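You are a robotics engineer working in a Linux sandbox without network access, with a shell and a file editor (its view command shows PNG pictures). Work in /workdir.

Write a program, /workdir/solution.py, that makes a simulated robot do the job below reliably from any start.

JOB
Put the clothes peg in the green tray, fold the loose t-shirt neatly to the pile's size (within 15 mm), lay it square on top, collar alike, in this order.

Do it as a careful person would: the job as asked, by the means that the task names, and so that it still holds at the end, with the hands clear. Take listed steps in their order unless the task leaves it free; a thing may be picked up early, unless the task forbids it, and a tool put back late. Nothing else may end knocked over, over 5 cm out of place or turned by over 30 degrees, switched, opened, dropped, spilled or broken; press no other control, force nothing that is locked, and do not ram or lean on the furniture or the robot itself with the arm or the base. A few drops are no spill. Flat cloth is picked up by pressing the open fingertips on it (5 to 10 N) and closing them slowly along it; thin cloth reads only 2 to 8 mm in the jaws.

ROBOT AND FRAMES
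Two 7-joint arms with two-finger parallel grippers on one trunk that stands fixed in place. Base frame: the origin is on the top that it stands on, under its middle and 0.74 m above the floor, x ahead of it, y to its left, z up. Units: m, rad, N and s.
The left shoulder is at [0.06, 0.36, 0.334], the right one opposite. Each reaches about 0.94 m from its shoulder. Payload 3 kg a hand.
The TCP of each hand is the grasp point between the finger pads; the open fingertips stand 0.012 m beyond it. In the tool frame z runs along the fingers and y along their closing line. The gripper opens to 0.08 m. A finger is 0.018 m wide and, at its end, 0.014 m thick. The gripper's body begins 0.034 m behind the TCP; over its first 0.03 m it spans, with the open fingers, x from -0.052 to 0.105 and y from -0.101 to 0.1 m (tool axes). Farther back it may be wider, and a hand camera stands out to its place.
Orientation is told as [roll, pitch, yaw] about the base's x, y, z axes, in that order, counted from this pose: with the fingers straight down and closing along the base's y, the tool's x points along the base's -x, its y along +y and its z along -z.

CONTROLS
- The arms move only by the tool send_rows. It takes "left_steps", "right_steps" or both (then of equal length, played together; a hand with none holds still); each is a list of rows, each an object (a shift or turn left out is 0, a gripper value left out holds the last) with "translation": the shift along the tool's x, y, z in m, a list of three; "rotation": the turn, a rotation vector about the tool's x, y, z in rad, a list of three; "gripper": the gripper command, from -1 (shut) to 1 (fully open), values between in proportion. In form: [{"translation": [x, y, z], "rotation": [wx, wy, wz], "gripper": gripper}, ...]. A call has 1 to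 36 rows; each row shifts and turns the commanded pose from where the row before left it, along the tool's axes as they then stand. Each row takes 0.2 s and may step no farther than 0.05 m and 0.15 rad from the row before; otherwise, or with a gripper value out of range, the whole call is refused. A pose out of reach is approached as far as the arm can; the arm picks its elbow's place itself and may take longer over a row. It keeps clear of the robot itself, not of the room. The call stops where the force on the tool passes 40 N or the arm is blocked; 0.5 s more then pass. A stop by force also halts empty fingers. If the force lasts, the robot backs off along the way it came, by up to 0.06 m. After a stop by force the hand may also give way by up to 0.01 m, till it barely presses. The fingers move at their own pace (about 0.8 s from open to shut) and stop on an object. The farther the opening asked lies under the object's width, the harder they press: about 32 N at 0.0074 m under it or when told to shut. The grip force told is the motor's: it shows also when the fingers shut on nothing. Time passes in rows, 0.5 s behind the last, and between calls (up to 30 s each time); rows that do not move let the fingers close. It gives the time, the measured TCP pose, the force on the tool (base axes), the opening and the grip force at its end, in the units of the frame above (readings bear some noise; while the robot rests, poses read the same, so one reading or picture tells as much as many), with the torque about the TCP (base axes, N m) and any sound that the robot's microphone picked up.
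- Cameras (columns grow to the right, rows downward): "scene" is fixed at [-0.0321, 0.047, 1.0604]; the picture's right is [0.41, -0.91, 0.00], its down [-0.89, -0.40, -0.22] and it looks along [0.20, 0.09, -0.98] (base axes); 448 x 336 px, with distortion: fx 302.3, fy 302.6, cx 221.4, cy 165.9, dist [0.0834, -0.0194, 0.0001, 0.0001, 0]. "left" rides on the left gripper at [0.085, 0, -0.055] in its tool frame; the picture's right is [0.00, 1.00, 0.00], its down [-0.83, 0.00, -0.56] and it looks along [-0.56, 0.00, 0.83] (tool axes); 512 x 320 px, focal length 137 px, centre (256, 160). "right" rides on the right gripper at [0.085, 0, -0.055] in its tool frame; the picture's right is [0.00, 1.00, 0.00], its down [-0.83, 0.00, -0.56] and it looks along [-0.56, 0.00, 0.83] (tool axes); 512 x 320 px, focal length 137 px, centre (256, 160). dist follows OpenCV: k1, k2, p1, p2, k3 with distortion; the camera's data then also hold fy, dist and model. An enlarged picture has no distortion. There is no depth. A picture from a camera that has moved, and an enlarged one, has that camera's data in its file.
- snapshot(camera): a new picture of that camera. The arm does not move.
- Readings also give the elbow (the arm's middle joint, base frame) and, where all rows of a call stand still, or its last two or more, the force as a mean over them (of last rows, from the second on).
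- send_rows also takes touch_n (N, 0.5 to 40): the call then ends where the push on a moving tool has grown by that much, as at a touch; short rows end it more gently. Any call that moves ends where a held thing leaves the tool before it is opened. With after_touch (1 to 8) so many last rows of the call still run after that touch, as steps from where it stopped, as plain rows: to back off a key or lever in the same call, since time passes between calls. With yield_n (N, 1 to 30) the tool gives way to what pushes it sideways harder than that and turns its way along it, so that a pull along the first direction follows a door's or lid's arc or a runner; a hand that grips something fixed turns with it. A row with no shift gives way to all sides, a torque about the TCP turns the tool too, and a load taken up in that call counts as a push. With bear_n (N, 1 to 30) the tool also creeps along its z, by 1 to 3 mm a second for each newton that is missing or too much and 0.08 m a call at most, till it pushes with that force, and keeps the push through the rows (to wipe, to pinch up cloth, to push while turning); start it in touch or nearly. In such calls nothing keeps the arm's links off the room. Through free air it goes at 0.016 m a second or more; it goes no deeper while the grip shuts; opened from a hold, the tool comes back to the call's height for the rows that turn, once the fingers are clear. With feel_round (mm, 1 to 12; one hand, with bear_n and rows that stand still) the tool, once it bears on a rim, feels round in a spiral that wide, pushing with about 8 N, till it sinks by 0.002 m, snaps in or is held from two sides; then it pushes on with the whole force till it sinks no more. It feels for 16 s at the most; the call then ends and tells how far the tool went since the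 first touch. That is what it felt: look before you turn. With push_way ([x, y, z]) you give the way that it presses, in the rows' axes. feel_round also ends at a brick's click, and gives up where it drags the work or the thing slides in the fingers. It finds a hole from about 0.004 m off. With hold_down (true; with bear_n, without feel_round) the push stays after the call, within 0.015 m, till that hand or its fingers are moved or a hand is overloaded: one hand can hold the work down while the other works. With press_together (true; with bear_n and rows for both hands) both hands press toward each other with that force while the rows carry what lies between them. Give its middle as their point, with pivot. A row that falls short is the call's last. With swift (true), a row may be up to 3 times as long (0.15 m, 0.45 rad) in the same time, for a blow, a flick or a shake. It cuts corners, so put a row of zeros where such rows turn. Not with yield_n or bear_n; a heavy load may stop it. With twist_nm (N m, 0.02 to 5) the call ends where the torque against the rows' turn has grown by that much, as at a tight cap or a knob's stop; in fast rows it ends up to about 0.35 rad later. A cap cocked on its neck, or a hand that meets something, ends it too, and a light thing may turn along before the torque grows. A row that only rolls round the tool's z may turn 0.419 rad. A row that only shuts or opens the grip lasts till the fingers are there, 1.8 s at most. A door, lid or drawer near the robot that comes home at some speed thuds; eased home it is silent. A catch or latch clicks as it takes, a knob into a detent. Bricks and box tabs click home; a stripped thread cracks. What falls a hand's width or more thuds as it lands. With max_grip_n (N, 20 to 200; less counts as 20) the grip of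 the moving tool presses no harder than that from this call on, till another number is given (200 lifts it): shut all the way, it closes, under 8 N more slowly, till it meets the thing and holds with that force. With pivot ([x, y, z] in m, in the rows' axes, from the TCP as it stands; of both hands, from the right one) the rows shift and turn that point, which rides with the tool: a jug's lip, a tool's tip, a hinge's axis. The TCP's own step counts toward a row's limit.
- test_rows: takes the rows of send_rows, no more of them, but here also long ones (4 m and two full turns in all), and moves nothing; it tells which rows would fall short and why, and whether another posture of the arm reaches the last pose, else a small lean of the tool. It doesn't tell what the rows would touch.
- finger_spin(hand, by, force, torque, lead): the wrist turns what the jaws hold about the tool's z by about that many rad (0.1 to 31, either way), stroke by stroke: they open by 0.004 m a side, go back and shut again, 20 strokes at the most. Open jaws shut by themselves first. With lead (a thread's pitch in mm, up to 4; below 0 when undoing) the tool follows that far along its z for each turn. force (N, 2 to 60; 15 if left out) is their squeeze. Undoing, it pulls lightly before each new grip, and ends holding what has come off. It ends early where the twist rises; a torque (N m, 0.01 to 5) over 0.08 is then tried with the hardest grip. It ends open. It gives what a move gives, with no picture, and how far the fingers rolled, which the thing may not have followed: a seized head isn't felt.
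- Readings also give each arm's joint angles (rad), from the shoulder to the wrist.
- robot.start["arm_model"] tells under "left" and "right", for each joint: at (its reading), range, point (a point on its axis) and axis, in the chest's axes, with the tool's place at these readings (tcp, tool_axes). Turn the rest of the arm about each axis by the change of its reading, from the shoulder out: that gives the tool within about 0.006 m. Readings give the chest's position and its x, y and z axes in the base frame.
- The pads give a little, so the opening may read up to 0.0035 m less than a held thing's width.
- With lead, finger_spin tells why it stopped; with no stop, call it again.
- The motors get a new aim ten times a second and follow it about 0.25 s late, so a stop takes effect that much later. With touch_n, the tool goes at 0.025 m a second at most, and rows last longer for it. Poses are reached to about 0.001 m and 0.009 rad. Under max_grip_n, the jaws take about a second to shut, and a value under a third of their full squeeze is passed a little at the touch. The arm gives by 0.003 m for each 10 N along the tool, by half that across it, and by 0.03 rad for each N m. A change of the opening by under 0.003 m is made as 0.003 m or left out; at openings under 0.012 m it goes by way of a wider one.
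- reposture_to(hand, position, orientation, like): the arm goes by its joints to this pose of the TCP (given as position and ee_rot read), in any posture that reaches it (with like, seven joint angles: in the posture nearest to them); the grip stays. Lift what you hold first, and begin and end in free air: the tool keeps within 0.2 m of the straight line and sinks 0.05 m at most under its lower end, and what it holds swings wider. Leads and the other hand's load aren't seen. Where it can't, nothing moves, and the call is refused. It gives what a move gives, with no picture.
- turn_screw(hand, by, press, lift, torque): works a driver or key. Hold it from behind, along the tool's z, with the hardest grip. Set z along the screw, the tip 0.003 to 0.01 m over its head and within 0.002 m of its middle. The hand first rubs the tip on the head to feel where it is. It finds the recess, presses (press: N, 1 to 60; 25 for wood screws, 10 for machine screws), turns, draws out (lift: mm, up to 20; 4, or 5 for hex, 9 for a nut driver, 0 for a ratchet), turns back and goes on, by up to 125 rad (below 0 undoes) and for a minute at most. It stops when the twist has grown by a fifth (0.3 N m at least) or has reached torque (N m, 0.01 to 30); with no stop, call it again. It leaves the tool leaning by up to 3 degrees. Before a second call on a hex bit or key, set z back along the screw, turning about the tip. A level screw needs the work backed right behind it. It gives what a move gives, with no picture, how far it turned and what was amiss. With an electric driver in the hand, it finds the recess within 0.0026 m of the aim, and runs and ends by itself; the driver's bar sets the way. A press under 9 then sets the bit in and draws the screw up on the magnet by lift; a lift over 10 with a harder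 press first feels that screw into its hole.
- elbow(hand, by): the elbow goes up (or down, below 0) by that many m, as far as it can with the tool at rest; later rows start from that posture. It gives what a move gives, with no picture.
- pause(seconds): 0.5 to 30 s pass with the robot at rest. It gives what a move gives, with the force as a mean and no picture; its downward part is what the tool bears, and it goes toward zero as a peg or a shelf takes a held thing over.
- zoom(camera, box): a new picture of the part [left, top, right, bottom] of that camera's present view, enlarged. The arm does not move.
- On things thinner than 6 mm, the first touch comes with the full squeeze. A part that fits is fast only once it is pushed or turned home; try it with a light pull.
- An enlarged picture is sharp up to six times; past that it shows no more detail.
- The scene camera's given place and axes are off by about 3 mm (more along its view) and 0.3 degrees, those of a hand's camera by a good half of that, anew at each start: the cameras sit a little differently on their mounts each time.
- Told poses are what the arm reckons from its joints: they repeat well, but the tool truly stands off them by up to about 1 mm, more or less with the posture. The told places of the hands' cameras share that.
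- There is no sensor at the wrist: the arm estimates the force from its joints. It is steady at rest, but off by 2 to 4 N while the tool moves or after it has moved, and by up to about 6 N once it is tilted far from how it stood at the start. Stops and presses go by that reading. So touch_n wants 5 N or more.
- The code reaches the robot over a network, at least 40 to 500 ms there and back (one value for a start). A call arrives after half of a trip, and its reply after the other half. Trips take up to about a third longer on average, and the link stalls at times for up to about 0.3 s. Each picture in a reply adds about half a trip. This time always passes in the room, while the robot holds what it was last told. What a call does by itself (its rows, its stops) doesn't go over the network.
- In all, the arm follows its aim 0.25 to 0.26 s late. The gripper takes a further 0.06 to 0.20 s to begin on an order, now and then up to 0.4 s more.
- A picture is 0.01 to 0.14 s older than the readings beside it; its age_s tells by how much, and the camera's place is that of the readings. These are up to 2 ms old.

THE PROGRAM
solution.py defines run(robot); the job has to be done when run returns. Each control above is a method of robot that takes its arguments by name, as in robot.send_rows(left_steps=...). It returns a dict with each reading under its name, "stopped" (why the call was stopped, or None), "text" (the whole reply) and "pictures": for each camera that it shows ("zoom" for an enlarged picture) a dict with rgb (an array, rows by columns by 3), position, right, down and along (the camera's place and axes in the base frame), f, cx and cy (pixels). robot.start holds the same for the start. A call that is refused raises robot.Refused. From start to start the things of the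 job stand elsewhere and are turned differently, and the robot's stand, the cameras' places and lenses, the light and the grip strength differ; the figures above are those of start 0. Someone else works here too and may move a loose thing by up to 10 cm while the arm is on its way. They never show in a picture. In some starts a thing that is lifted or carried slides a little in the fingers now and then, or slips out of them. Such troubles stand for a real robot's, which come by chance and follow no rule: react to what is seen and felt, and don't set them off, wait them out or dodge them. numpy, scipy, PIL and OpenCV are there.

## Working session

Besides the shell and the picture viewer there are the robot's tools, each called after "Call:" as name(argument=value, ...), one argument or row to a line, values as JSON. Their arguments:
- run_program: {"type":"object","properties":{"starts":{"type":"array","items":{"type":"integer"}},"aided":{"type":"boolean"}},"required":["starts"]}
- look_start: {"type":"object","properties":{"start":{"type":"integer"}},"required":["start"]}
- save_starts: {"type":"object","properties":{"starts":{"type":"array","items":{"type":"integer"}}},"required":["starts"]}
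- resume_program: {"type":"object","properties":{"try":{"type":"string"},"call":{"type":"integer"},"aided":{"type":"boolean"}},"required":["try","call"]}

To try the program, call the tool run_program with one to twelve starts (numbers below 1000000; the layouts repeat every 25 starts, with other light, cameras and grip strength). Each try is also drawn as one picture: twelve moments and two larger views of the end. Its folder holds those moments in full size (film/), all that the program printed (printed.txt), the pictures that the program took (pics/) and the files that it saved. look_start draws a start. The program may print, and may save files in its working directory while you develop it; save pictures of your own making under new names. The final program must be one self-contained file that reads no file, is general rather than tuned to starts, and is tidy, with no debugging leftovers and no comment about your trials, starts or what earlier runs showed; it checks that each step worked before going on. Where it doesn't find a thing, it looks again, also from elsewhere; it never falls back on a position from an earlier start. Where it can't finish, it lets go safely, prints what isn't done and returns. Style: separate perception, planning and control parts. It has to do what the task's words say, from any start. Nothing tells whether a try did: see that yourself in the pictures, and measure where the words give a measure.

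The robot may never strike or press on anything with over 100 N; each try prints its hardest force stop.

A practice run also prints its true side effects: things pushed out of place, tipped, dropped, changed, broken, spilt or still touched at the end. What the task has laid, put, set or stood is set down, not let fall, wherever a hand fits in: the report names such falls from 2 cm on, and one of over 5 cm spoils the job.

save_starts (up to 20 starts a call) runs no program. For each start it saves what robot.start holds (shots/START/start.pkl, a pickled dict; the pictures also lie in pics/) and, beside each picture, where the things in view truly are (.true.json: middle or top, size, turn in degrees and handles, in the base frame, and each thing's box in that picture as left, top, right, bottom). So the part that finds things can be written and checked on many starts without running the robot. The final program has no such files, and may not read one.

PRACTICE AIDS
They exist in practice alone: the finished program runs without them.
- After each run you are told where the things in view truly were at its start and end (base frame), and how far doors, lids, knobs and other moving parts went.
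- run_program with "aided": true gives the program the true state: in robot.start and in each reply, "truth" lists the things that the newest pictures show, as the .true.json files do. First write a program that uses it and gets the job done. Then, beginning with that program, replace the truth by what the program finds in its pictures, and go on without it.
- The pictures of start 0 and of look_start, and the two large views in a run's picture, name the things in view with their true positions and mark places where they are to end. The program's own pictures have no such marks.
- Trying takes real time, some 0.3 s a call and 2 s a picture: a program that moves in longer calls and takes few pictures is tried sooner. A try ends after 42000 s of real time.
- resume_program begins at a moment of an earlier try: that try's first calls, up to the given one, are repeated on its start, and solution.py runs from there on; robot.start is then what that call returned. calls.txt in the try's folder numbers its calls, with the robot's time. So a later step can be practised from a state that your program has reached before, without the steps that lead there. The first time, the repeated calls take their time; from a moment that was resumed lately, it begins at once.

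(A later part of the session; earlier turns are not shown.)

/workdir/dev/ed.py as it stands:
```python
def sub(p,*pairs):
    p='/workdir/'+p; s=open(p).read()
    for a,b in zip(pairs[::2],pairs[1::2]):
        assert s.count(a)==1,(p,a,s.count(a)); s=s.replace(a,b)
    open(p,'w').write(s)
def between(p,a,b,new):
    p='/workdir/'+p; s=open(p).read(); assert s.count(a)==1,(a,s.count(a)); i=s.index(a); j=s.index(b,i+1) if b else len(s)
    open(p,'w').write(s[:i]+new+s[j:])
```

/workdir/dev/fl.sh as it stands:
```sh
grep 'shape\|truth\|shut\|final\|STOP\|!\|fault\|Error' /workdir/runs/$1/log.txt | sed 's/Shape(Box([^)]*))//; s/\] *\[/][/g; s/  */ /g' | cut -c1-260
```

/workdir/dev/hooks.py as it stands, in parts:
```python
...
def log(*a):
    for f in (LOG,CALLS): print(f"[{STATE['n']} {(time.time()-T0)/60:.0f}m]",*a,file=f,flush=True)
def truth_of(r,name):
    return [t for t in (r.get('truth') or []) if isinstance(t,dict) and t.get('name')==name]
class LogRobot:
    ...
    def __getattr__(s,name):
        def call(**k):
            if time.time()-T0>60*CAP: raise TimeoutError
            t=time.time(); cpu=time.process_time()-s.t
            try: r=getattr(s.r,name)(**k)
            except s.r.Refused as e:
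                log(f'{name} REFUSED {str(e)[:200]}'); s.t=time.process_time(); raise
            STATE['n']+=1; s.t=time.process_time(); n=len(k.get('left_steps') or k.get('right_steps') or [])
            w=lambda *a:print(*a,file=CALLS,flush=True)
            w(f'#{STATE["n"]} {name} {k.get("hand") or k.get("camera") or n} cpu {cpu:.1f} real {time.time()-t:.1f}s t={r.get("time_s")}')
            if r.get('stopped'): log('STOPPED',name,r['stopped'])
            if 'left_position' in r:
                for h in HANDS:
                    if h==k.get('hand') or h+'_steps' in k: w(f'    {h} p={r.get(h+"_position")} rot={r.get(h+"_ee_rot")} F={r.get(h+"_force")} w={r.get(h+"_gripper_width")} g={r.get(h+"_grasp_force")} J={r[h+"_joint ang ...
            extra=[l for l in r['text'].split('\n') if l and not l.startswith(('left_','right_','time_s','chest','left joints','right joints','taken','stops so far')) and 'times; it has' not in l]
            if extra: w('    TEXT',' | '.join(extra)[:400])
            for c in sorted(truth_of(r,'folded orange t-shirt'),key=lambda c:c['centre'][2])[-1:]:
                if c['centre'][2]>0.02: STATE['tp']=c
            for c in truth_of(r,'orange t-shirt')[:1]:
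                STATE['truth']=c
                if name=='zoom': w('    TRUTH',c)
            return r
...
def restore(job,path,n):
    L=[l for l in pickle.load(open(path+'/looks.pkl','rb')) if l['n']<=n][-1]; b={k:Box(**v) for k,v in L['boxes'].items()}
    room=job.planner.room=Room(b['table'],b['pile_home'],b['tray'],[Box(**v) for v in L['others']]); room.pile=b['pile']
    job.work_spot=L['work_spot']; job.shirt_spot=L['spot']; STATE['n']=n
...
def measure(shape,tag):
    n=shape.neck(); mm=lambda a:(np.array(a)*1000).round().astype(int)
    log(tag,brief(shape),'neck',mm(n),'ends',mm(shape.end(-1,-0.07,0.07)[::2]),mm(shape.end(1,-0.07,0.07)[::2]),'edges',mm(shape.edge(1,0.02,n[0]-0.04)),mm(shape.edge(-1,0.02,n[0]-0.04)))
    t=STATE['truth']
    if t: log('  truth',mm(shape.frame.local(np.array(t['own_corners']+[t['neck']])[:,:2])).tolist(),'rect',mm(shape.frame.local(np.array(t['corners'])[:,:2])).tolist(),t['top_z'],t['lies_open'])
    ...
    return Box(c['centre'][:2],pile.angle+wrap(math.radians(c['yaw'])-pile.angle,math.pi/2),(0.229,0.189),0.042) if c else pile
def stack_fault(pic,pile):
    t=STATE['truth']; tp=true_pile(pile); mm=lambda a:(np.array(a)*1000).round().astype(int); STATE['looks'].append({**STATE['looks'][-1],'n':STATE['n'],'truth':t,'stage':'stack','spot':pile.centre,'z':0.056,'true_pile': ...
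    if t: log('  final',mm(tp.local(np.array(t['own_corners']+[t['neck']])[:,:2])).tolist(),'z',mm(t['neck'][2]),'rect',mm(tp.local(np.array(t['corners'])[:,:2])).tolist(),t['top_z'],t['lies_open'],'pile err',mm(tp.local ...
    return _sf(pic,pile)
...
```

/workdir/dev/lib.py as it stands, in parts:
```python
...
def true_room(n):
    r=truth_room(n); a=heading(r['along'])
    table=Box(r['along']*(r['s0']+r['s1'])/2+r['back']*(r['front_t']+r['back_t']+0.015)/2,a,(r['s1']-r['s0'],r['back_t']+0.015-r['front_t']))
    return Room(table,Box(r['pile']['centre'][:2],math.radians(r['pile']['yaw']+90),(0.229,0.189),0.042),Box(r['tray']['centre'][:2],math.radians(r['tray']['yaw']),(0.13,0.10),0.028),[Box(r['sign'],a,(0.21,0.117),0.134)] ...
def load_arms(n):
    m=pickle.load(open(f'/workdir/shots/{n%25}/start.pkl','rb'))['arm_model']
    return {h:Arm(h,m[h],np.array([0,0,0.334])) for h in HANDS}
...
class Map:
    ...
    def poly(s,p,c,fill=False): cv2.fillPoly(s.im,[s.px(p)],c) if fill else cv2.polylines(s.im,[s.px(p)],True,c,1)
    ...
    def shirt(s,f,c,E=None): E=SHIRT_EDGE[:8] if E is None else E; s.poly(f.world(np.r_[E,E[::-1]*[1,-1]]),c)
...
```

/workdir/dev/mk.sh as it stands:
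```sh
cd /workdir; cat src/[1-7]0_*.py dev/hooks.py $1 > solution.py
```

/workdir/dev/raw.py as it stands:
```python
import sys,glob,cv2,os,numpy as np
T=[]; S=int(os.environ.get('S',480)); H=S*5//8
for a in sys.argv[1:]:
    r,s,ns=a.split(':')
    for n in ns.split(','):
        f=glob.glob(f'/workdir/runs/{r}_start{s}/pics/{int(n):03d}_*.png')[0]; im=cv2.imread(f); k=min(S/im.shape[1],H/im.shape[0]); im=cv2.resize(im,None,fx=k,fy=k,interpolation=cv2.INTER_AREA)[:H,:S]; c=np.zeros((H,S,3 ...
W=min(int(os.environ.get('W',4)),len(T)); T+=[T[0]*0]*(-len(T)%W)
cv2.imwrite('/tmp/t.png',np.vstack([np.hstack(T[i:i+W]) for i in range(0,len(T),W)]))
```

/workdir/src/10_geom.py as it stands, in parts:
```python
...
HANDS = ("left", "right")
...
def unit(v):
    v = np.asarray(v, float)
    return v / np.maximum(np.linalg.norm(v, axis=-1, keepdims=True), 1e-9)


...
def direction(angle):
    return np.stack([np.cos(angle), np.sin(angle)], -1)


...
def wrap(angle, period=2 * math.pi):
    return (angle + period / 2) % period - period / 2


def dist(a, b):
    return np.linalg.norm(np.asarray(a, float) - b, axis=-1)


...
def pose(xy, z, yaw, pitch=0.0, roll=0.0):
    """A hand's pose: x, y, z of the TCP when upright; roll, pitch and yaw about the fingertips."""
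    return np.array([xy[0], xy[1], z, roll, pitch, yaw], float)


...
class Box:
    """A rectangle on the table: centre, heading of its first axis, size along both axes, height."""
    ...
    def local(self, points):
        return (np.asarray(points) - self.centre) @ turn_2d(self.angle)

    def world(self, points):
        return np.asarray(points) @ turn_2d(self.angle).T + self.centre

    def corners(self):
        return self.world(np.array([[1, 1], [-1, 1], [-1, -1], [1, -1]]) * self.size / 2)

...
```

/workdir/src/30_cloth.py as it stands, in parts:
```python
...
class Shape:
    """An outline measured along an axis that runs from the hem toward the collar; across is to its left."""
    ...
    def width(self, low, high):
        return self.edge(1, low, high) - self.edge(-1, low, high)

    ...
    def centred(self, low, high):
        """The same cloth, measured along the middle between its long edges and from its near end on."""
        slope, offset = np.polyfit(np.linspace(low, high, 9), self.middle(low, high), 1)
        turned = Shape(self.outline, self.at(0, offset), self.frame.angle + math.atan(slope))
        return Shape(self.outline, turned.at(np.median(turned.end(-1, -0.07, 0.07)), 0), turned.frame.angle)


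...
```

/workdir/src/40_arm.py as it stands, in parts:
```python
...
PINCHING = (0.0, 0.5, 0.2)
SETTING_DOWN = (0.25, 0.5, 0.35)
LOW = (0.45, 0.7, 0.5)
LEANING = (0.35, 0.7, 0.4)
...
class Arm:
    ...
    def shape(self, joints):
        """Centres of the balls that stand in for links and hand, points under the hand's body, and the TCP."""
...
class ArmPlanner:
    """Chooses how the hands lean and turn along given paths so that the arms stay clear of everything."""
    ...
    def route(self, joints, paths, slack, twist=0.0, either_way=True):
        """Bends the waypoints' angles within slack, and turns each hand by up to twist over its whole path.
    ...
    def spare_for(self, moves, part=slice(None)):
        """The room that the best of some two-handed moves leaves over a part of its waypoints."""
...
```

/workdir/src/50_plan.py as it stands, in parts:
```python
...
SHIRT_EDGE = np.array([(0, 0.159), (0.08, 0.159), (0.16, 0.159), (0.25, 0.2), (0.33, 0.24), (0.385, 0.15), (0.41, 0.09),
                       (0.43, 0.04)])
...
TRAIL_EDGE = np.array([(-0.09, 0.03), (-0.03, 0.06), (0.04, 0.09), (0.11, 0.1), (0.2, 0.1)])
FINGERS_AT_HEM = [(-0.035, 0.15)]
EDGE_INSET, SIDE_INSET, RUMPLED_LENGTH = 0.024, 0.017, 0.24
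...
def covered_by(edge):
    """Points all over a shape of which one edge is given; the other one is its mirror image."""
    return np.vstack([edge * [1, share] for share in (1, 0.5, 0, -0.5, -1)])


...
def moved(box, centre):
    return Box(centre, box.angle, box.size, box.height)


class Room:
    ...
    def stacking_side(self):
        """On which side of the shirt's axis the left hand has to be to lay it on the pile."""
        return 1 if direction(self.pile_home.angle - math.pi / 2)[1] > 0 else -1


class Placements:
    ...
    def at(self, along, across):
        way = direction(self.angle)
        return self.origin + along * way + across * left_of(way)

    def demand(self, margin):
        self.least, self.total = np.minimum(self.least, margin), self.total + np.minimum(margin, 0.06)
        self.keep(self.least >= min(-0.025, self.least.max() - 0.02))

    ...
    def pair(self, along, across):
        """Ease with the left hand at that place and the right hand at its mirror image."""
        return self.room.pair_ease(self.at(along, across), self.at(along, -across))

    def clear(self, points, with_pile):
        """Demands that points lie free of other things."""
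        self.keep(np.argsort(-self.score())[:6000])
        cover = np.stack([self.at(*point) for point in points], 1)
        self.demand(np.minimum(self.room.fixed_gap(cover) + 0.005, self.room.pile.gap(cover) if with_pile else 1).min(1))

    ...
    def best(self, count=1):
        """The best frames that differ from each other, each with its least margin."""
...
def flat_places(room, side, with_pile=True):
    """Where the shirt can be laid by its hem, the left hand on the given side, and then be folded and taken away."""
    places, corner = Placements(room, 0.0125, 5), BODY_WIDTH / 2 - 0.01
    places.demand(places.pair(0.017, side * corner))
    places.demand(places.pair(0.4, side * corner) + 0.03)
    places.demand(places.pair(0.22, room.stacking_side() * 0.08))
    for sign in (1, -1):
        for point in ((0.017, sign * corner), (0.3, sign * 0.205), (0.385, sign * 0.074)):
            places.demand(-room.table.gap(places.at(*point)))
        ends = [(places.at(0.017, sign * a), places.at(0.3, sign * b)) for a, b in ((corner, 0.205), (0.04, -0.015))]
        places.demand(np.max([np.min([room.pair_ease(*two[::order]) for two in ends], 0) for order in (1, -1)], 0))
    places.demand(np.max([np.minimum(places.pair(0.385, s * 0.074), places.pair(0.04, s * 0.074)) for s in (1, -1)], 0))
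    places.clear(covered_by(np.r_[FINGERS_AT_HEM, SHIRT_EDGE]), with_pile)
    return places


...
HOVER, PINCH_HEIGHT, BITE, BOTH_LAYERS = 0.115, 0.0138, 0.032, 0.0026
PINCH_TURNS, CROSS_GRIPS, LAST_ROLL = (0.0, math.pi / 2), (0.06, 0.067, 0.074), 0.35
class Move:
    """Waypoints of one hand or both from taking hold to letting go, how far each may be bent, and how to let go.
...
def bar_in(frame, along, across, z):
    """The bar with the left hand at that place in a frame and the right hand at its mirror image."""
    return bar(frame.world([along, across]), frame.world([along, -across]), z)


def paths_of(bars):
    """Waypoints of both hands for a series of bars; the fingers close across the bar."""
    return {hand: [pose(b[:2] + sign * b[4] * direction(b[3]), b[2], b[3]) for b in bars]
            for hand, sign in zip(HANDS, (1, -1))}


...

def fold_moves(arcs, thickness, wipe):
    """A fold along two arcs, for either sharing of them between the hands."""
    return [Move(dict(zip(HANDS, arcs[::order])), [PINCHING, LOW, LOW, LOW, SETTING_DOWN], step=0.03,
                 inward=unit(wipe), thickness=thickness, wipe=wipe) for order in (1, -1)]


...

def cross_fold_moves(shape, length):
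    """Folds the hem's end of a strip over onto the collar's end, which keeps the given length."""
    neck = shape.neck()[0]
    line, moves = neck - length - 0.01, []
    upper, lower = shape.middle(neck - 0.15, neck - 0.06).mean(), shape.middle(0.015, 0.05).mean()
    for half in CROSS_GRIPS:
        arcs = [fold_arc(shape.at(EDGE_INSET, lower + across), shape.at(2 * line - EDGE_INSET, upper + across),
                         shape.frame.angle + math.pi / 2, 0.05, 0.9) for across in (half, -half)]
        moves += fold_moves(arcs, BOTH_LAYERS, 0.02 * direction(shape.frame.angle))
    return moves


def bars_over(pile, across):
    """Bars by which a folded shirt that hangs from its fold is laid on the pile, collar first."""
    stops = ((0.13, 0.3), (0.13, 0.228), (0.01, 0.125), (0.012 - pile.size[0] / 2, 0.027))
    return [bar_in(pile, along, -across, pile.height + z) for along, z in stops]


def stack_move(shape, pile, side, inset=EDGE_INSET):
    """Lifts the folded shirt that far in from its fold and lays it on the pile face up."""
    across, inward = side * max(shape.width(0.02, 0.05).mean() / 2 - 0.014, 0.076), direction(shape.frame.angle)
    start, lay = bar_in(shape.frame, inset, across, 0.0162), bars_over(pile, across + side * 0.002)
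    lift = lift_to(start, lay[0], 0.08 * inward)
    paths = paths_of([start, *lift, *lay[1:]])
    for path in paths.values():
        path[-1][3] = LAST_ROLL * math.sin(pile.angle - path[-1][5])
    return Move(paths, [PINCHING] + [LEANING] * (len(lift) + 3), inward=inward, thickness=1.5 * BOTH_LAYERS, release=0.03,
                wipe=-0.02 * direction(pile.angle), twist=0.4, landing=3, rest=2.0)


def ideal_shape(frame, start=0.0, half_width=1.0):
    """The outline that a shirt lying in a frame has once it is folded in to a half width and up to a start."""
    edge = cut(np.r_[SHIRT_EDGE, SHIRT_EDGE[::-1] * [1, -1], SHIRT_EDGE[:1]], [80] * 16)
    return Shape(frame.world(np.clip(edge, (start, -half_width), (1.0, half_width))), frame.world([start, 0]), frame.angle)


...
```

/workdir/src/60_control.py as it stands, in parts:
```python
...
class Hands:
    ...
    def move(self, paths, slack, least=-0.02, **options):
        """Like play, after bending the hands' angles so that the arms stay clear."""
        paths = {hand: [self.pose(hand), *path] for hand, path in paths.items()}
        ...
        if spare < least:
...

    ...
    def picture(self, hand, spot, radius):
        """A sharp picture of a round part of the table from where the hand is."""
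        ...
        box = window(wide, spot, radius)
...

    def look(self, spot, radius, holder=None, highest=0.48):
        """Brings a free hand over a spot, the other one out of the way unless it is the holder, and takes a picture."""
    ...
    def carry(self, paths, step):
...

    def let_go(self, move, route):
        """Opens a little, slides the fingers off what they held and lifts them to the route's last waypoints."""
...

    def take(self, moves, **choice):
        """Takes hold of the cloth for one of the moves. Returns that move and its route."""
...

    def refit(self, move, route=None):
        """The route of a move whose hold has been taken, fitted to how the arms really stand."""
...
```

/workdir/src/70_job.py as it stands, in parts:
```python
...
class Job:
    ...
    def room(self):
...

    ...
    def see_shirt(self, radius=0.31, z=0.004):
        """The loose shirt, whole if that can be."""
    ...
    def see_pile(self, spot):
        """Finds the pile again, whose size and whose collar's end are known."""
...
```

```bash
cd /workdir/dev; python3 - <<'E'
from ed import *
sub('dev/hooks.py',"""            for c in sorted(truth_of(r,'folded orange t-shirt')""","""            if len(truth_of(r,'folded orange t-shirt'))==2: STATE['both']=sorted(truth_of(r,'folded orange t-shirt'),key=lambda c:c['centre'][2])
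            for c in sorted(truth_of(r,'folded orange t-shirt')""",
"def stack_fault(pic,pile):","""def tr(pile,tag=''):
    t=STATE['truth']; mm=lambda a:(np.array(a)*1000).round().astype(int).tolist(); loc=lambda P:mm(np.c_[pile.local(np.array(P)[:,:2]),np.array(P)[:,2]])
    log('  truth',tag,'bodies',[(mm(pile.local(c['centre'][:2])),round(math.degrees(wrap(math.radians(c['yaw'])-pile.angle,math.pi/2)),1)) for c in STATE.get('both',[])],'pts',loc(t['own_corners']+[t['neck']]),t['top_z'],t['lies_open'])
def stack_fault(pic,pile):
    tr(pile)""")
E
cat > x4.py <<'E'
def shots(s):
    for c in HANDS: s.call('snapshot',camera=c)
def scene(job,spot,r=0.25,tag=''):
    job.hands.picture('scene',spot,r); tr(job.room.pile,tag)
def slide_moves(shape,pile,inset=EDGE_INSET):
    moves=[]; inward=direction(shape.frame.angle); end=0.012-pile.size[0]/2
    for side in (1,-1):
        across=side*max(shape.width(0.02,0.05).mean()/2-0.016,0.07)
        bars=[bar_in(shape.frame,inset,across,0.0162),bar_in(shape.frame,inset+0.02,across,0.08)]+[bar_in(pile,a,across,pile.height+z) for a,z in ((0.14,0.12),(end+0.07,0.125),(end+0.027,0.074),(end,0.032))]
        paths=paths_of(bars)
        for path in paths.values(): path[-1][3]=LAST_ROLL*math.sin(pile.angle-path[-1][5])
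        moves.append(Move(paths,[PINCHING]+[LEANING]*5,step=0.025,inward=inward,thickness=0.0,release=0.03,wipe=-0.02*direction(pile.angle),twist=0.4,landing=2))
    return moves
def experiment(job):
    job.finish=lambda:None
    restore(job,'/workdir/runs/056_start59',227); job.room.pile=Box((0.458,0.241),math.radians(-142),job.room.pile.size,job.room.pile.height); job.see_pile(job.room.pile.centre); tr(job.room.pile)
    cloth=job.see_shirt(0.2,0.014); pile=job.room.pile
    package=Shape(cloth.outline,pile.world([0.165,0]),pile.angle).centred(0.03,0.17); measure(package,'shape')
    h=job.hands; move,route=h.take(2*slide_moves(package,pile)); route=h.refit(move,route)
    h.carry({k:p[:-4] for k,p in route.items()},move.step); scene(job,pile.centre,0.2,'dragged'); shots(h)
    h.carry({k:p[-4:-2] for k,p in route.items()},move.step); scene(job,pile.centre,0.2,'down')
    h.let_go(move,route)
    stack_fault(job.hands.look(job.room.pile.centre,0.26),job.room.pile)
E
sh mk.sh dev/x4.py
```

```text
(no output)
```

Call:
resume_program(
  try="056_start59",
  call=225,
  aided=true,
)

```text
start 59: the program ran to its end; ended at 439 s after 26 calls; force stops 0; side effects: stall pile was pushed out of place; picture: runs/057_start59/film.png
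truly, at the start (base frame, m): clothes peg middle [0.12, -0.003, 0.007], turned -87.0 degrees; green tray top [0.407, 0.563, 0.004], turned 157.0 degrees; orange t-shirt middle [0.361, 0.198, 0.022], its own corners (two of the hem, then the upper outer ends) [[0.414, 0.215, 0.003], [0.356, 0.192, 0.002], [0.335, 0.263, 0.001], [0.391, 0.078, 0.001]], the middle of its top edge [0.311, 0.168, 0.002], 22% lying open; green tray middle [0.407, 0.563, 0.014], turned 67.0 degrees; price sign middle [0.362, 0.727, 0.067], turned 45.0 degrees; folded orange t-shirt middle [0.6, 0.351, 0.031], turned 57.0 degrees; folded orange t-shirt middle [0.59, 0.36, 0.01], turned 54.0 degrees
truly, at the end (base frame, m): clothes peg middle [0.403, 0.564, 0.011], turned 99.0 degrees; green tray top [0.407, 0.563, 0.004], turned 157.0 degrees; orange t-shirt middle [0.475, 0.247, 0.055], its own corners (two of the hem, then the upper outer ends) [[0.455, 0.169, 0.051], [0.4, 0.222, 0.05], [0.412, 0.294, 0.051], [0.495, 0.191, 0.05]], the middle of its top edge [0.38, 0.171, 0.043], 29% lying open; folded orange t-shirt middle [0.458, 0.238, 0.031], turned 129.0 degrees; folded orange t-shirt middle [0.443, 0.245, 0.01], turned 125.0 degrees
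```

```bash
cd /workdir/dev; sh fl.sh 057_start59; ls ../runs/057_start59/pics/*.png
```

```text
[230 4m] truth bodies [([9, -13], -3.4), ([2, 2], 0.6)] pts [[336, 56, 8], [346, -18, 9], [287, -63, 9], [293, 62, 9], [401, 5, 2]] 0.041 0.29
[233 4m] shape neck [236 -1] ends [ 4 2 0 -1 -1][224 234 224 237 222] edges [96 95 93 93 92 92 93 88 86][-93 -95 -96 -95 -94 -92 -90 -88 -74]
[233 4m] truth [[165, 45], [173, -28], [113, -73], [122, 53], [228, -7]] rect [[223, 84], [6, 93], [10, -89], [222, -71]] 0.041 0.29
[238 5m] shut {'left': '75/13N', 'right': '41/8N'}
[241 6m] truth dragged bodies [([9, -13], -3.4), ([2, 2], 0.6)] pts [[73, 50, 49], [82, -25, 50], [29, -72, 62], [29, 58, 58], [124, 0, 21]] 0.167 0.23
[246 6m] truth down bodies [([9, -13], -3.4), ([2, 2], 0.6)] pts [[47, 54, 51], [57, -22, 51], [2, -70, 51], [1, 61, 50], [104, 6, 43]] 0.078 0.29
[253 7m] truth bodies [([9, -13], -3.4), ([2, 2], 0.6)] pts [[47, 54, 51], [57, -22, 50], [3, -71, 51], [2, 61, 50], [104, 6, 43]] 0.075 0.29
[253 7m] final [[46, 52], [55, -24], [1, -72], [1, 60], [103, 3]] z 43 rect [[103, -70], [88, 102], [-122, 82], [-107, -89]] 0.075 0.29 pile err [-2 -2] -0.6
[253 7m] < stack_fault 0.014
../runs/057_start59/pics/264_zoom.png
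../runs/057_start59/pics/266_left.png
../runs/057_start59/pics/267_zoom.png
../runs/057_start59/pics/269_left.png
../runs/057_start59/pics/270_zoom.png
../runs/057_start59/pics/278_scene.png
../runs/057_start59/pics/279_zoom.png
../runs/057_start59/pics/280_left.png
../runs/057_start59/pics/281_right.png
../runs/057_start59/pics/283_scene.png
../runs/057_start59/pics/284_zoom.png
../runs/057_start59/pics/290_left.png
../runs/057_start59/pics/291_zoom.png
```

```bash
cd /workdir/dev; W=3 S=520 python3 raw.py 057:59:270,279,280,281,284,291; cp /tmp/t.png /tmp/a.png; python3 sv.py 057:59; python3 -c "
import cv2,numpy as np
a=cv2.imread('/tmp/a.png');b=cv2.resize(cv2.imread('/tmp/t.png'),(a.shape[0],a.shape[0]));cv2.imwrite('/tmp/t.png',np.hstack([a,b]))"
```

```text
(no output)
```

View /tmp/t.png

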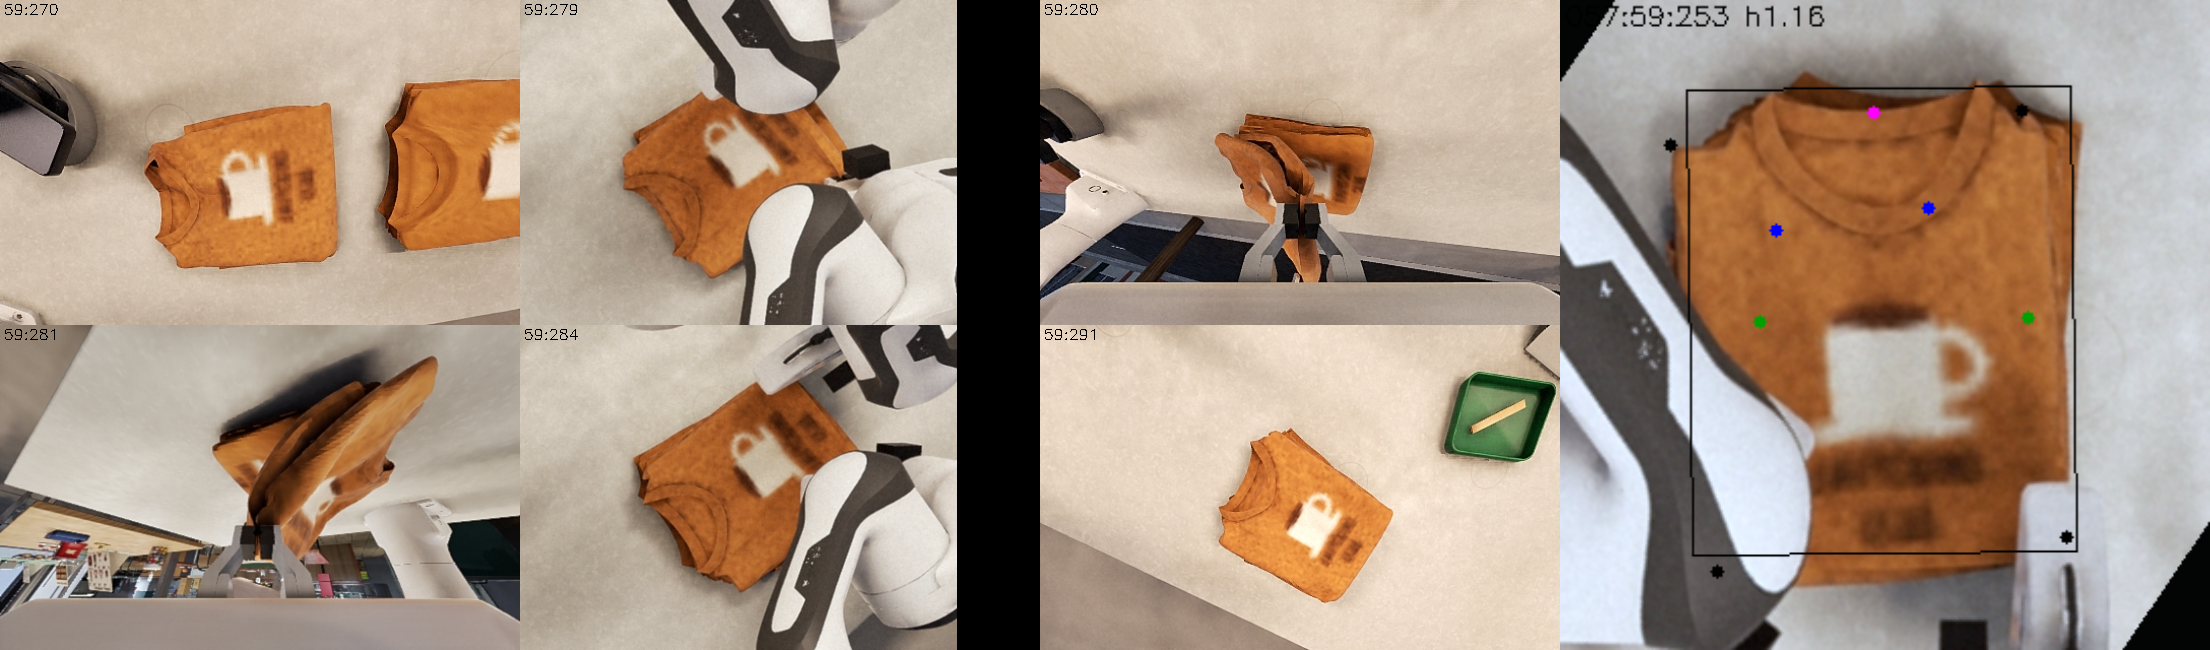

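```bash
cd /workdir/dev; cat lib.py; cat fake.py; cat all.sh
```

```text
import sys,time,glob,os; sys.path.insert(0,'/workdir/dev')
exec(''.join(open(f).read() for f in sorted(glob.glob('/workdir/src/[1-7]0_*.py'))))
from util import topview,loadpic,grid,pickle,json
from truthroom import truth_room
np.set_printoptions(precision=3,suppress=True,linewidth=200)
def true_room(n):
    r=truth_room(n); a=heading(r['along'])
    table=Box(r['along']*(r['s0']+r['s1'])/2+r['back']*(r['front_t']+r['back_t']+0.015)/2,a,(r['s1']-r['s0'],r['back_t']+0.015-r['front_t']))
    return Room(table,Box(r['pile']['centre'][:2],math.radians(r['pile']['yaw']+90),(0.229,0.189),0.042),Box(r['tray']['centre'][:2],math.radians(r['tray']['yaw']),(0.13,0.10),0.028),[Box(r['sign'],a,(0.21,0.117),0.134)])
def load_arms(n):
    m=pickle.load(open(f'/workdir/shots/{n%25}/start.pkl','rb'))['arm_model']
    return {h:Arm(h,m[h],np.array([0,0,0.334])) for h in HANDS}
def room_of(L):
    b={k:Box(**v) for k,v in L['boxes'].items()}; room=Room(b['table'],b['pile_home'],b['tray'],[Box(**v) for v in L['others']]); room.pile=b['pile']; return room
def looks_of(d):
    """looks with their pictures"""
    zs=[int(l.split()[0][1:]) for l in open(d+'/calllog.txt') if l.startswith('#') and l.split()[1]=='zoom']
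    pics=dict(zip(zs,sorted(glob.glob(d+'/pics/*_zoom.png'),key=lambda f:int(os.path.basename(f).split('_')[0]))))
    return [(L,pics[L['n']]) for L in pickle.load(open(d+'/looks.pkl','rb')) if L['n'] in pics]
def tile(L,f,half=0.33,N=220,mark=None,centre=None,text=''):
    p=loadpic(f); c=find_cloth(p,L['spot'],room_of(L),L['z']); cx,cy=centre if centre is not None else c.centre; res=2*half/N
    im=np.ascontiguousarray(topview(p,cx-half,cx+half,cy-half,cy+half,res,L['z'])[:N,:N,::-1]); px=lambda q:(int((cy+half-q[1])/res),int((cx+half-q[0])/res))
    t=L['truth']
    if t:
        for q,col in zip(t['own_corners']+[t['neck']],[(255,0,0)]*2+[(0,160,0)]*2+[(255,0,255)]): cv2.circle(im,px(q),3,col,-1)
    if mark: mark(im,px,c)
    cv2.putText(im,f"{f.split('start')[1].split('/')[0]}:{L['n']} {text}",(2,12),0,0.45,(0,0,0),1); return im
class Map:
    def __init__(s,room,text,k=280):
        s.k=k; s.im=np.full((int(1.15*k),int(1.6*k),3),120,'u1'); s.poly(room.table.corners(),(235,235,235),True)
        for b,c in [(room.pile_home,(0,120,255)),(room.tray,(0,160,0))]+[(o,(60,60,60)) for o in room.others]: s.poly(b.corners(),c)
        s.dot(room.pile_home.world([0.1,0]),0.01,(0,120,255))
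        for p,r in [(POST_FOOT,POST_RADIUS)]+[(b,BASE_RADIUS) for b in SHOULDER.values()]: s.dot(p,r,(0,0,0))
        cv2.putText(s.im,text,(3,15),0,0.5,(0,0,255),1)
    def px(s,p): p=np.asarray(p); return np.stack([(0.8-p[...,1])*s.k,(1.0-p[...,0])*s.k],-1).round().astype('i4')
    def poly(s,p,c,fill=False): cv2.fillPoly(s.im,[s.px(p)],c) if fill else cv2.polylines(s.im,[s.px(p)],True,c,1)
    def dot(s,p,r,c): cv2.circle(s.im,tuple(map(int,s.px(p))),max(1,int(r*s.k)),c,-1)
    def shirt(s,f,c,E=None): E=SHIRT_EDGE[:8] if E is None else E; s.poly(f.world(np.r_[E,E[::-1]*[1,-1]]),c)
exec('def why'+open('/workdir/dev/hooks.py').read().split('def why')[1].split('def _r(')[0])
def parked_room(n):
    room=true_room(n); room.pile=moved(room.pile,parking_spot(room,no_cloth)); return room
def tell(P,move,part=slice(None)):
    paths,slack=move.in_full(); r,sp=P.route({},{h:p[part] for h,p in paths.items()},slack[part],move.twist); return f'{sp:.3f} '+why(P,{},r)
import os,sys,pickle,glob,traceback
sys.path.insert(0,'/workdir/dev')
start=int(sys.argv[1]); flip=len(sys.argv)>2
os.makedirs(f'/tmp/fake/999_start{start}',exist_ok=True); os.chdir(f'/tmp/fake/999_start{start}')
exec(open('/tmp/fake_solution.py').read())
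from util import loadpic
from truthroom import truth_room
S=pickle.load(open(f'/workdir/shots/{start%25}/start.pkl','rb')); TR=truth_room(start)
arms={h:Arm(h,S['arm_model'][h],np.array([0,0,0.334])) for h in HANDS}
d=glob.glob(f'/workdir/runs/0[23][90]_start{200+start%25}')
real={f.split('/')[-1][:-4]:loadpic(f) for f in sorted(glob.glob(d[0]+'/pics/00*.png'))} if d else {}
queue=[real[k] for k in real if not k.startswith('000')][:6]
OUT=np.array([(0,0.159),(0.25,0.159),(0.25,0.2),(0.33,0.24),(0.385,0.15),(0.43,0.053),(0.422,0)]); OUT=np.r_[OUT,OUT[::-1]*[1,-1]].astype('f4')
M=np.array([(a,b) for a in np.arange(0,0.44,0.004) for b in np.arange(-0.24,0.241,0.004) if cv2.pointPolygonTest(OUT,(a,b),False)>=0])
class R:
    class Refused(Exception): pass
    def __init__(s):
        s.q={h:np.array(S[h+'_joint angles']) for h in arms}; s.w={h:0.08 for h in arms}; s.held={}; s.trail={}
        a=heading(TR['along']); s.table=Box(TR['along']*(TR['s0']+TR['s1'])/2+TR['back']*(TR['front_t']+TR['back_t'])/2,a,(TR['s1']-TR['s0'],TR['back_t']-TR['front_t']))
        s.pile=Box(TR['pile']['centre'][:2],math.radians(TR['pile']['yaw']+90),(0.229,0.189),0.042); s.home=s.pile.centre.copy()
        s.tray=Box(TR['tray']['centre'][:2],math.radians(TR['tray']['yaw']),(0.13,0.10),0.028); s.sign=Box(TR['sign'],a,(0.21,0.117),0.134)
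        s.peg=Box(TR['peg']['centre'][:2],math.radians(TR['peg']['yaw']),PEG_SIZE,0.014)
        c=np.array(TR['heap']['centre'][:2]); tip=np.array(TR['heap']['own_corners'][3][:2]); s.sign1=(1 if flip else -1)*(1 if s.pile.centre[1]>0 else 1)
        g=dist(M,(0.33,0.24*s.sign1)); rnd=np.random.default_rng(0); u=unit(c-tip)
        s.W=np.where((g<0.08)[:,None],tip+g[:,None]*direction(heading(u)+rnd.uniform(-.7,.7,len(g))),c+0.01*u+0.095*np.sqrt(rnd.random((len(g),1)))*direction(rnd.uniform(0,7,len(g))))
        s.up=False; s.z=0.003; s.start={**S,**s.rep()}
        if real: s.start['pictures']={k:real['000_'+k] for k in ('scene','left','right')}
    def tip(s,h): return arms[h].forward(s.q[h])[2:]
    def tcp(s,h): p,A=s.tip(h); return p-lean_shift(A),A
    def rep(s):
        r=dict(text='',stopped=None)
        for h in arms:
            p,A=s.tcp(h); r[h+'_position']=p.round(4); r[h+'_ee_rot']=Rotation.from_matrix(A@FINGERS_DOWN).as_euler('xyz').round(3); r[h+'_joint angles']=s.q[h].round(3); r[h+'_force']=[0,0,0]
            r[h+'_gripper_width']=0.006 if h in s.held else s.w[h]; r[h+'_grasp_force']=30*(s.w[h]<0.003)
        return r
    def release(s):
        hs=list(s.held); T={h:np.array(s.trail[h]) for h in hs}; top=max(t[:,2].max() for t in T.values()); t0=T[hs[0]]
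        if s.held[hs[0]]=='peg': s.peg=Box(t0[-1,:2],s.tray.angle,PEG_SIZE,0.014)
        elif len(hs)==2:
            a,b=[T[h][-1,:2] for h in hs]; a0,b0=[T[h][0,:2] for h in hs]; e=unit(b-a); n=left_of(e); n=n*np.sign(n@(t0[-5,:2]-a))
            if top>0.28 and t0[-1,2]<0.05:
                ma,mb=[M[s.held[h]] for h in hs]; me=unit(mb-ma); mn=left_of(me); off=(M-ma)@mn; sg=np.sign(off.mean()); off=off*sg
                s.W=(a+b)/2+((M-(ma+mb)/2)@me)[:,None]*e+np.minimum(np.where(off<-0.025,-off,off),dist(t0[t0[:,2]>0.42][-1,:2],a))[:,None]*n; s.up=sg*(left_of(e)@n)<0; s.z=0.003
            elif top>0.28: e0=unit(b0-a0); q=s.W-(a0+b0)/2; s.W=(a+b)/2+(q@e0)[:,None]*e+(q@left_of(e0)*np.sign((q@left_of(e0)).mean())+0.012)[:,None]*n; s.z=0.06; s.up=True
            else:
                bend=lambda p,p0:(p+p0)/2+unit(p-p0)*(0.0065 if dist(p,p0)<0.11 else 0.009 if dist(p,p0)<0.26 else 0.021); m=bend(a,a0); n=left_of(unit(bend(b,b0)-m)); n=n*np.sign(n@(a0-a)); o=(s.W-m)@n; s.W=s.W-2*np.maximum(o,0)[:,None]*n
        else: s.W=t0[-1,:2]+(M-M.mean(0))*0.45
        s.held={}
    def send_rows(s,**k):
        for i in range(len(k.get('left_steps') or k['right_steps'])):
            for h in arms:
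                if h+'_steps' not in k: continue
                row=k[h+'_steps'][i]; p0,A=s.tcp(h)
                assert np.linalg.norm(row.get('rotation',[0]))<=0.15 and np.linalg.norm(row.get('translation',[0]))<=0.05*(3 if k.get('swift') else 1)
                B=A@Rotation.from_rotvec(row.get('rotation',[0,0,0])).as_matrix(); p=p0+A@np.array(row.get('translation',[0,0,0]))+lean_shift(B); p0=p0+lean_shift(A); s.q[h]=arms[h].follow(s.q[h],p,B)
                if h in s.held: s.trail[h].append(p)
                if p[2]<0.03 and s.w[h]>0.06 and s.pile.gap(p[:2])<0.009:
                    sh=(p-p0)[:2]*min(1,(0.009-s.pile.gap(p[:2]))/max(1e-6,dist(p,p0))); s.pile.centre=s.pile.centre+sh; s.W=s.W+sh*(s.z>0.05)
                if 'bear_n' in k: s.pile.centre=s.pile.centre+0.82*(p-p0)[:2]; s.pile.angle+=0.65*(A@row['rotation'])[2]
                if 'gripper' in row:
                    assert -1<=row['gripper']<=1
                    s.w[h]=(row['gripper']+1)*0.04
                    if s.w[h]>0.01 and h in s.held and p[2]<0.12 and dist(p,s.trail[h][0])>0.01: s.release()
                    elif s.w[h]<0.003 and h not in s.held:
                        if dist(p[:2],s.peg.centre)<0.012: s.held[h]='peg'
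                        elif dist(s.W,p[:2]).min()<0.012: s.held[h]=int(np.argmin(dist(s.W,p[:2])-0.1*dist(M,(0.22,0))))
                        s.trail[h]=[p]
        if len(s.held)==1:
            (h,i),=s.held.items()
            if i!='peg' and s.trail[h][-1][2]>0.15 and h+'_steps' in k:
                p=s.trail[h][-1]; e=unit(p[:2]-s.trail[h][-3][:2]); g=dist(M,M[i]); L=g.max()
                s.W=p[:2]-np.maximum(g-0.23,0)[:,None]*e+np.minimum(0.06,L-g)[:,None]*np.sin(M[:,:1]*900+M[:,1:]*700)*left_of(e)
        return s.rep()
    def reposture_to(s,hand,position,orientation,like): s.q[hand]=np.array(like); return s.rep()
    def render(s,camera,box):
        p,A=s.tcp(camera); k=min(512/(box[2]-box[0]),320/(box[3]-box[1]))
        pic=dict(position=p+A@[0.085,0,-0.055],right=A@[0,1,0],down=A@unit([-0.83,0,-0.56]),along=A@unit([-0.56,0,0.83]),f=137*k,cx=(256-box[0])*k,cy=(160-box[1])*k)
        im=np.full((int((box[3]-box[1])*k),int((box[2]-box[0])*k),3),70,'u1'); pic['rgb']=im
        def px(P):
            r=P-pic['position']; z=np.maximum(r@pic['along'],0.02); return np.c_[pic['cx']+pic['f']*(r@pic['right'])/z,pic['cy']+pic['f']*(r@pic['down'])/z].round().astype('i4')
        def prism(c,z0,z1,col): cv2.fillConvexPoly(im,cv2.convexHull(px(np.vstack([np.insert(c,2,z,axis=1) for z in (z0,z1)]))),col)
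        yy,xx=np.mgrid[:im.shape[0],:im.shape[1]]; ray=pic['along']+(xx-pic['cx'])[...,None]/pic['f']*pic['right']+(yy-pic['cy'])[...,None]/pic['f']*pic['down']
        im[s.table.gap(pic['position'][:2]+ray[...,:2]*(pic['position'][2]/np.maximum(-ray[...,2],1e-3))[...,None])<0]=190
        prism(s.tray.corners(),0.02,0.028,(50,110,60)); 
        if 'peg' not in s.held.values(): prism(s.peg.corners(),0.004,0.014,(190,150,110))
        prism(s.pile.world(np.array([(-.114,.094),(.09,.094),(.114,.05),(.114,-.05),(.09,-.094),(-.114,-.094)])),0.015,0.025,(200,100,40))
        rad=max(1,int(round(0.003*pic['f']/pic['position'][2])))
        for q in px(np.insert(s.W,2,s.z,axis=1)): cv2.circle(im,tuple(map(int,q)),rad,(200,100,40),-1)
        if s.up:
            for q in px(np.insert(s.W[dist(M,(0.28,0))<0.03],2,s.z,axis=1)): cv2.circle(im,tuple(map(int,q)),rad+1,(230,230,230),-1)
        return pic
    def pause(s,seconds): return s.rep()
    def snapshot(s,camera): return dict(text='',pictures={camera:queue.pop(0) if queue else s.render(camera,[0,0,512,320])})
    def zoom(s,camera,box):
        pic=s.render(camera,box); cv2.imwrite(f'{STATE["n"]+1:03d}.png',pic['rgb'][:,:,::-1]); return dict(text='',pictures={'zoom':pic})
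r=R(); Survey.other_things=lambda *a:[r.sign]
if not real: Survey.table=lambda *a:r.table
run(r)
b=box_around(r.W,r.pile.angle); print(start,'calls',STATE['n'],'cpu %.0f'%time.process_time(),'pile off %.3f'%dist(r.pile.centre,r.home),'shirt',r.pile.local(b.centre),b.size,'peg',r.tray.gap(r.peg.centre)<0)
cd /workdir/dev; cat ../src/[1-7]0_*.py hooks.py > /tmp/fake_solution.py; export OMP_NUM_THREADS=1 OPENBLAS_NUM_THREADS=1
for n in ${L:-0 1 2 3 4 5 6 7 8 9 10 11 12 13 14 15 16 17 18 19 20 21 23 24}; do echo $n; done | xargs -P2 -I{} sh -c "timeout ${T:-90} python fake.py {} $1 2>&1 | tr '\n' ' ' | cut -c1-230; echo"
```

```bash
cd /workdir/dev; rm -rf /tmp/src_H; cp -r ../src /tmp/src_H; mkdir -p ../old/src_H; cp ../src/* ../old/src_H/; python3 - <<'E'
from ed import *
P='src/50_plan.py'
sub(P,"""    places.demand(places.pair(0.22, room.stacking_side() * 0.08))
""","",
"""    places.demand(np.max([np.minimum(places.pair(0.385, s * 0.074), places.pair(0.04, s * 0.074)) for s in (1, -1)], 0))
    places.clear(covered_by(np.r_[FINGERS_AT_HEM, SHIRT_EDGE]), with_pile)
""","""    for grip, goal in ((0.39, -0.025), (0.17, 0.44)):
        places.demand(np.max([np.minimum(places.pair(grip, s * 0.074), places.pair(goal, s * 0.074) + 0.015) for s in (1, -1)], 0))
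    places.clear(covered_by(np.r_[FINGERS_AT_HEM, SHIRT_EDGE]), with_pile)
    places.clear(covered_by(STACKING_EDGE), False)
""",
"FINGERS_AT_HEM = ","STACKING_EDGE = np.array([(-0.06, 0.06), (0.46, 0.1)])\nFINGERS_AT_HEM = ")
between(P,"def cross_fold_moves","def ideal_shape",'''def cross_fold_moves(shape, length):
    """Folds the collar's end of a strip, which keeps the given length, over onto the hem's end.

    The arc is high, so that the half that stays is not drawn along."""
    neck, off_middle = shape.neck()
    along, line, middle = neck - 0.035, neck - length - 0.012, (off_middle + shape.middle(neck - 0.08, neck - 0.04).mean()) / 2
    stops, moves = ((0, PINCH_HEIGHT), (0.2, 0.11), (0.55, 0.18), (0.85, 0.125), (1, 0.032)), []
    for half in CROSS_GRIPS:
        ends = [(shape.at(along, middle + across), shape.at(2 * line - along, across)) for across in (half, -half)]
        arcs = [[pose(grip + share * (goal - grip), z, shape.frame.angle + math.pi / 2) for share, z in stops]
                for grip, goal in ends]
        moves += fold_moves(arcs, 0.0, -0.03 * direction(shape.frame.angle))
    return moves


def stack_moves(package, pile):
    """Takes the folded shirt by the corners of its fold and draws it up onto the pile, the collar trailing.

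    The hands go high enough not to drag the pile along, and so low that the loose ends never hang free."""
    half, end, moves = max(package.width(0.02, 0.05).mean() / 2 - 0.016, 0.07), 0.016 - pile.size[0] / 2, []
    stops = ((0.14, 0.12), (end + 0.07, 0.125), (end + 0.027, 0.074), (end, 0.032))
    for across in (half, -half):
        bars = [bar_in(package.frame, EDGE_INSET + back, across, z) for back, z in ((0.0, 0.0162), (0.02, 0.08))]
        paths = paths_of(bars + [bar_in(pile, along, across, pile.height + z) for along, z in stops])
        for path in paths.values():
            path[-1][3] = LAST_ROLL * math.sin(pile.angle - path[-1][5])
        moves.append(Move(paths, [PINCHING] + [LEANING] * 5, step=0.025, inward=direction(package.frame.angle),
                          thickness=1.3 * BOTH_LAYERS, release=0.03, wipe=-0.02 * direction(pile.angle), twist=0.4))
    return left_hand_left(moves)


''')
sub(P,"""    return [Move(dict(zip(HANDS, arcs[::order])), [PINCHING, LOW, LOW, LOW, SETTING_DOWN], step=0.03,
                 inward=unit(wipe), thickness=thickness, wipe=wipe) for order in (1, -1)]
""","""    return left_hand_left(Move(dict(zip(HANDS, arcs[::order])), [PINCHING, LOW, LOW, LOW, SETTING_DOWN], step=0.03,
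                               inward=unit(wipe), thickness=thickness, wipe=wipe) for order in (1, -1))
""","def fold_moves(arcs",'''def left_hand_left(moves):
    """Two-handed moves, first those in which the arms cross least."""
    return sorted(moves, key=lambda move: (move.paths["right"] - move.paths["left"])[:, 1].mean())


def fold_moves(arcs''')
E
cat > s1.py <<'E'
from lib import *
T=[]
for n in map(int,sys.argv[1:]):
    room=true_room(n); P=ArmPlanner(load_arms(n),room); m=Map(room,str(n),220); home=room.pile
    opts=sorted([(mg,f,s) for s in (1,-1) for f,mg in flat_places(room,s,False).best(12)],key=lambda o:-o[0]); seen=[]
    for mg,f,s in opts:
        if any(abs(wrap(f.angle-a))<0.6 for a in seen) or mg<-0.02: continue
        seen.append(f.angle); room.pile=moved(home,(3,3))
        a=P.spare_for(cross_fold_moves(ideal_shape(f,0,0.09),0.229)[2:4])
        pk=ideal_shape(f,0,0.09); pk=Shape(pk.outline,f.world([0.19,0]),f.angle+math.pi); room.pile=Box(f.world([0.34,0]),f.angle+math.pi,home.size,home.height)
        b=P.spare_for(stack_moves(pk,room.pile))
        print(n,f.centre,round(math.degrees(f.angle)),'m %.3f fold %.3f slide %.3f'%(mg,a,b),'dist %.2f turn %.0f'%(dist(room.pile.centre,home.centre),math.degrees(wrap(room.pile.angle-home.angle))),flush=True)
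        c=[(255,0,0),(255,0,255),(0,0,255),(0,0,0),(0,0,0)][len(seen)-1]; m.shirt(f,c); m.poly(room.pile.corners(),c)
    T.append(m.im)
W=5; T+=[T[0]*0]*(-len(T)%W); cv2.imwrite('/tmp/t.png',np.vstack([np.hstack(T[i:i+W]) for i in range(0,len(T),W)]))
E
time python3 s1.py $(seq 0 24)
```

```text
0 [0.19 0.  ] 40 m 0.011 fold -0.003 slide 0.011 dist 0.09 turn 88
0 [0.428 0.288] 240 m 0.002 fold 0.003 slide 0.011 dist 0.37 turn -72
0 [0.215 0.238] 320 m 0.000 fold -0.014 slide 0.013 dist 0.22 turn 8
1 [0.265 0.15 ] 300 m 0.031 fold 0.011 slide 0.007 dist 0.44 turn 57
1 [ 0.528 -0.162] 140 m 0.025 fold 0.010 slide 0.008 dist 0.67 turn -103
1 [0.19  0.013] 335 m 0.024 fold 0.002 slide 0.011 dist 0.46 turn 92
1 [ 0.228 -0.212] 40 m 0.023 fold 0.003 slide 0.002 dist 0.60 turn 157
1 [0.515 0.088] 225 m 0.023 fold 0.005 slide 0.008 dist 0.47 turn -18
2 [0.19  0.013] 40 m 0.021 fold -0.004 slide 0.009 dist 0.14 turn 84
2 [0.415 0.325] 245 m 0.012 fold 0.008 slide 0.015 dist 0.39 turn -71
2 [0.215 0.238] 320 m 0.000 fold -0.016 slide 0.015 dist 0.26 turn 4
2 [0.565 0.05 ] 125 m -0.002 fold 0.004 slide -0.025 dist 0.24 turn 169
3 [0.153 0.025] 35 m 0.003 fold -0.002 slide 0.003 dist 0.15 turn 89
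3 [0.19  0.213] 310 m -0.000 fold -0.016 slide 0.003 dist 0.35 turn 4
3 [0.478 0.238] 225 m -0.001 fold 0.006 slide 0.007 dist 0.43 turn -81
4 [ 0.503 -0.237] 130 m 0.039 fold 0.009 slide 0.008 dist 0.68 turn -91
4 [0.278 0.113] 305 m 0.038 fold 0.011 slide 0.013 dist 0.45 turn 84
4 [0.178 0.   ] 340 m 0.025 fold 0.001 slide 0.015 dist 0.50 turn 119
4 [ 0.24  -0.225] 40 m 0.023 fold 0.009 slide 0.001 dist 0.61 turn 179
5 [0.178 0.   ] 0 m 0.050 fold -0.003 slide 0.021 dist 0.51 turn -1
5 [0.578 0.   ] 180 m 0.042 fold 0.006 slide -0.005 dist 0.56 turn 179
5 [ 0.215 -0.025] 35 m 0.042 fold 0.004 slide 0.014 dist 0.34 turn 34
5 [0.215 0.025] 325 m 0.042 fold 0.005 slide 0.015 dist 0.68 turn -36
5 [ 0.315 -0.187] 80 m 0.040 fold 0.004 slide 0.011 dist 0.37 turn 79
5 [0.315 0.188] 280 m 0.040 fold 0.000 slide 0.009 dist 0.66 turn -81Traceback (most recent call last):
  File "/workdir/dev/s1.py", line 13, in <module>
    c=[(255,0,0),(255,0,255),(0,0,255),(0,0,0),(0,0,0)][len(seen)-1]; m.shirt(f,c); m.poly(room.pile.corners(),c)
      ~~~~~~~~~~~~~~~~~~~~~~~~~~~~~~~~~~~~~~~~~~~~~~~~~^^^^^^^^^^^^^
IndexError: list index out of range

real	1m5.166s
user	1m7.085s
sys	0m0.339s
```

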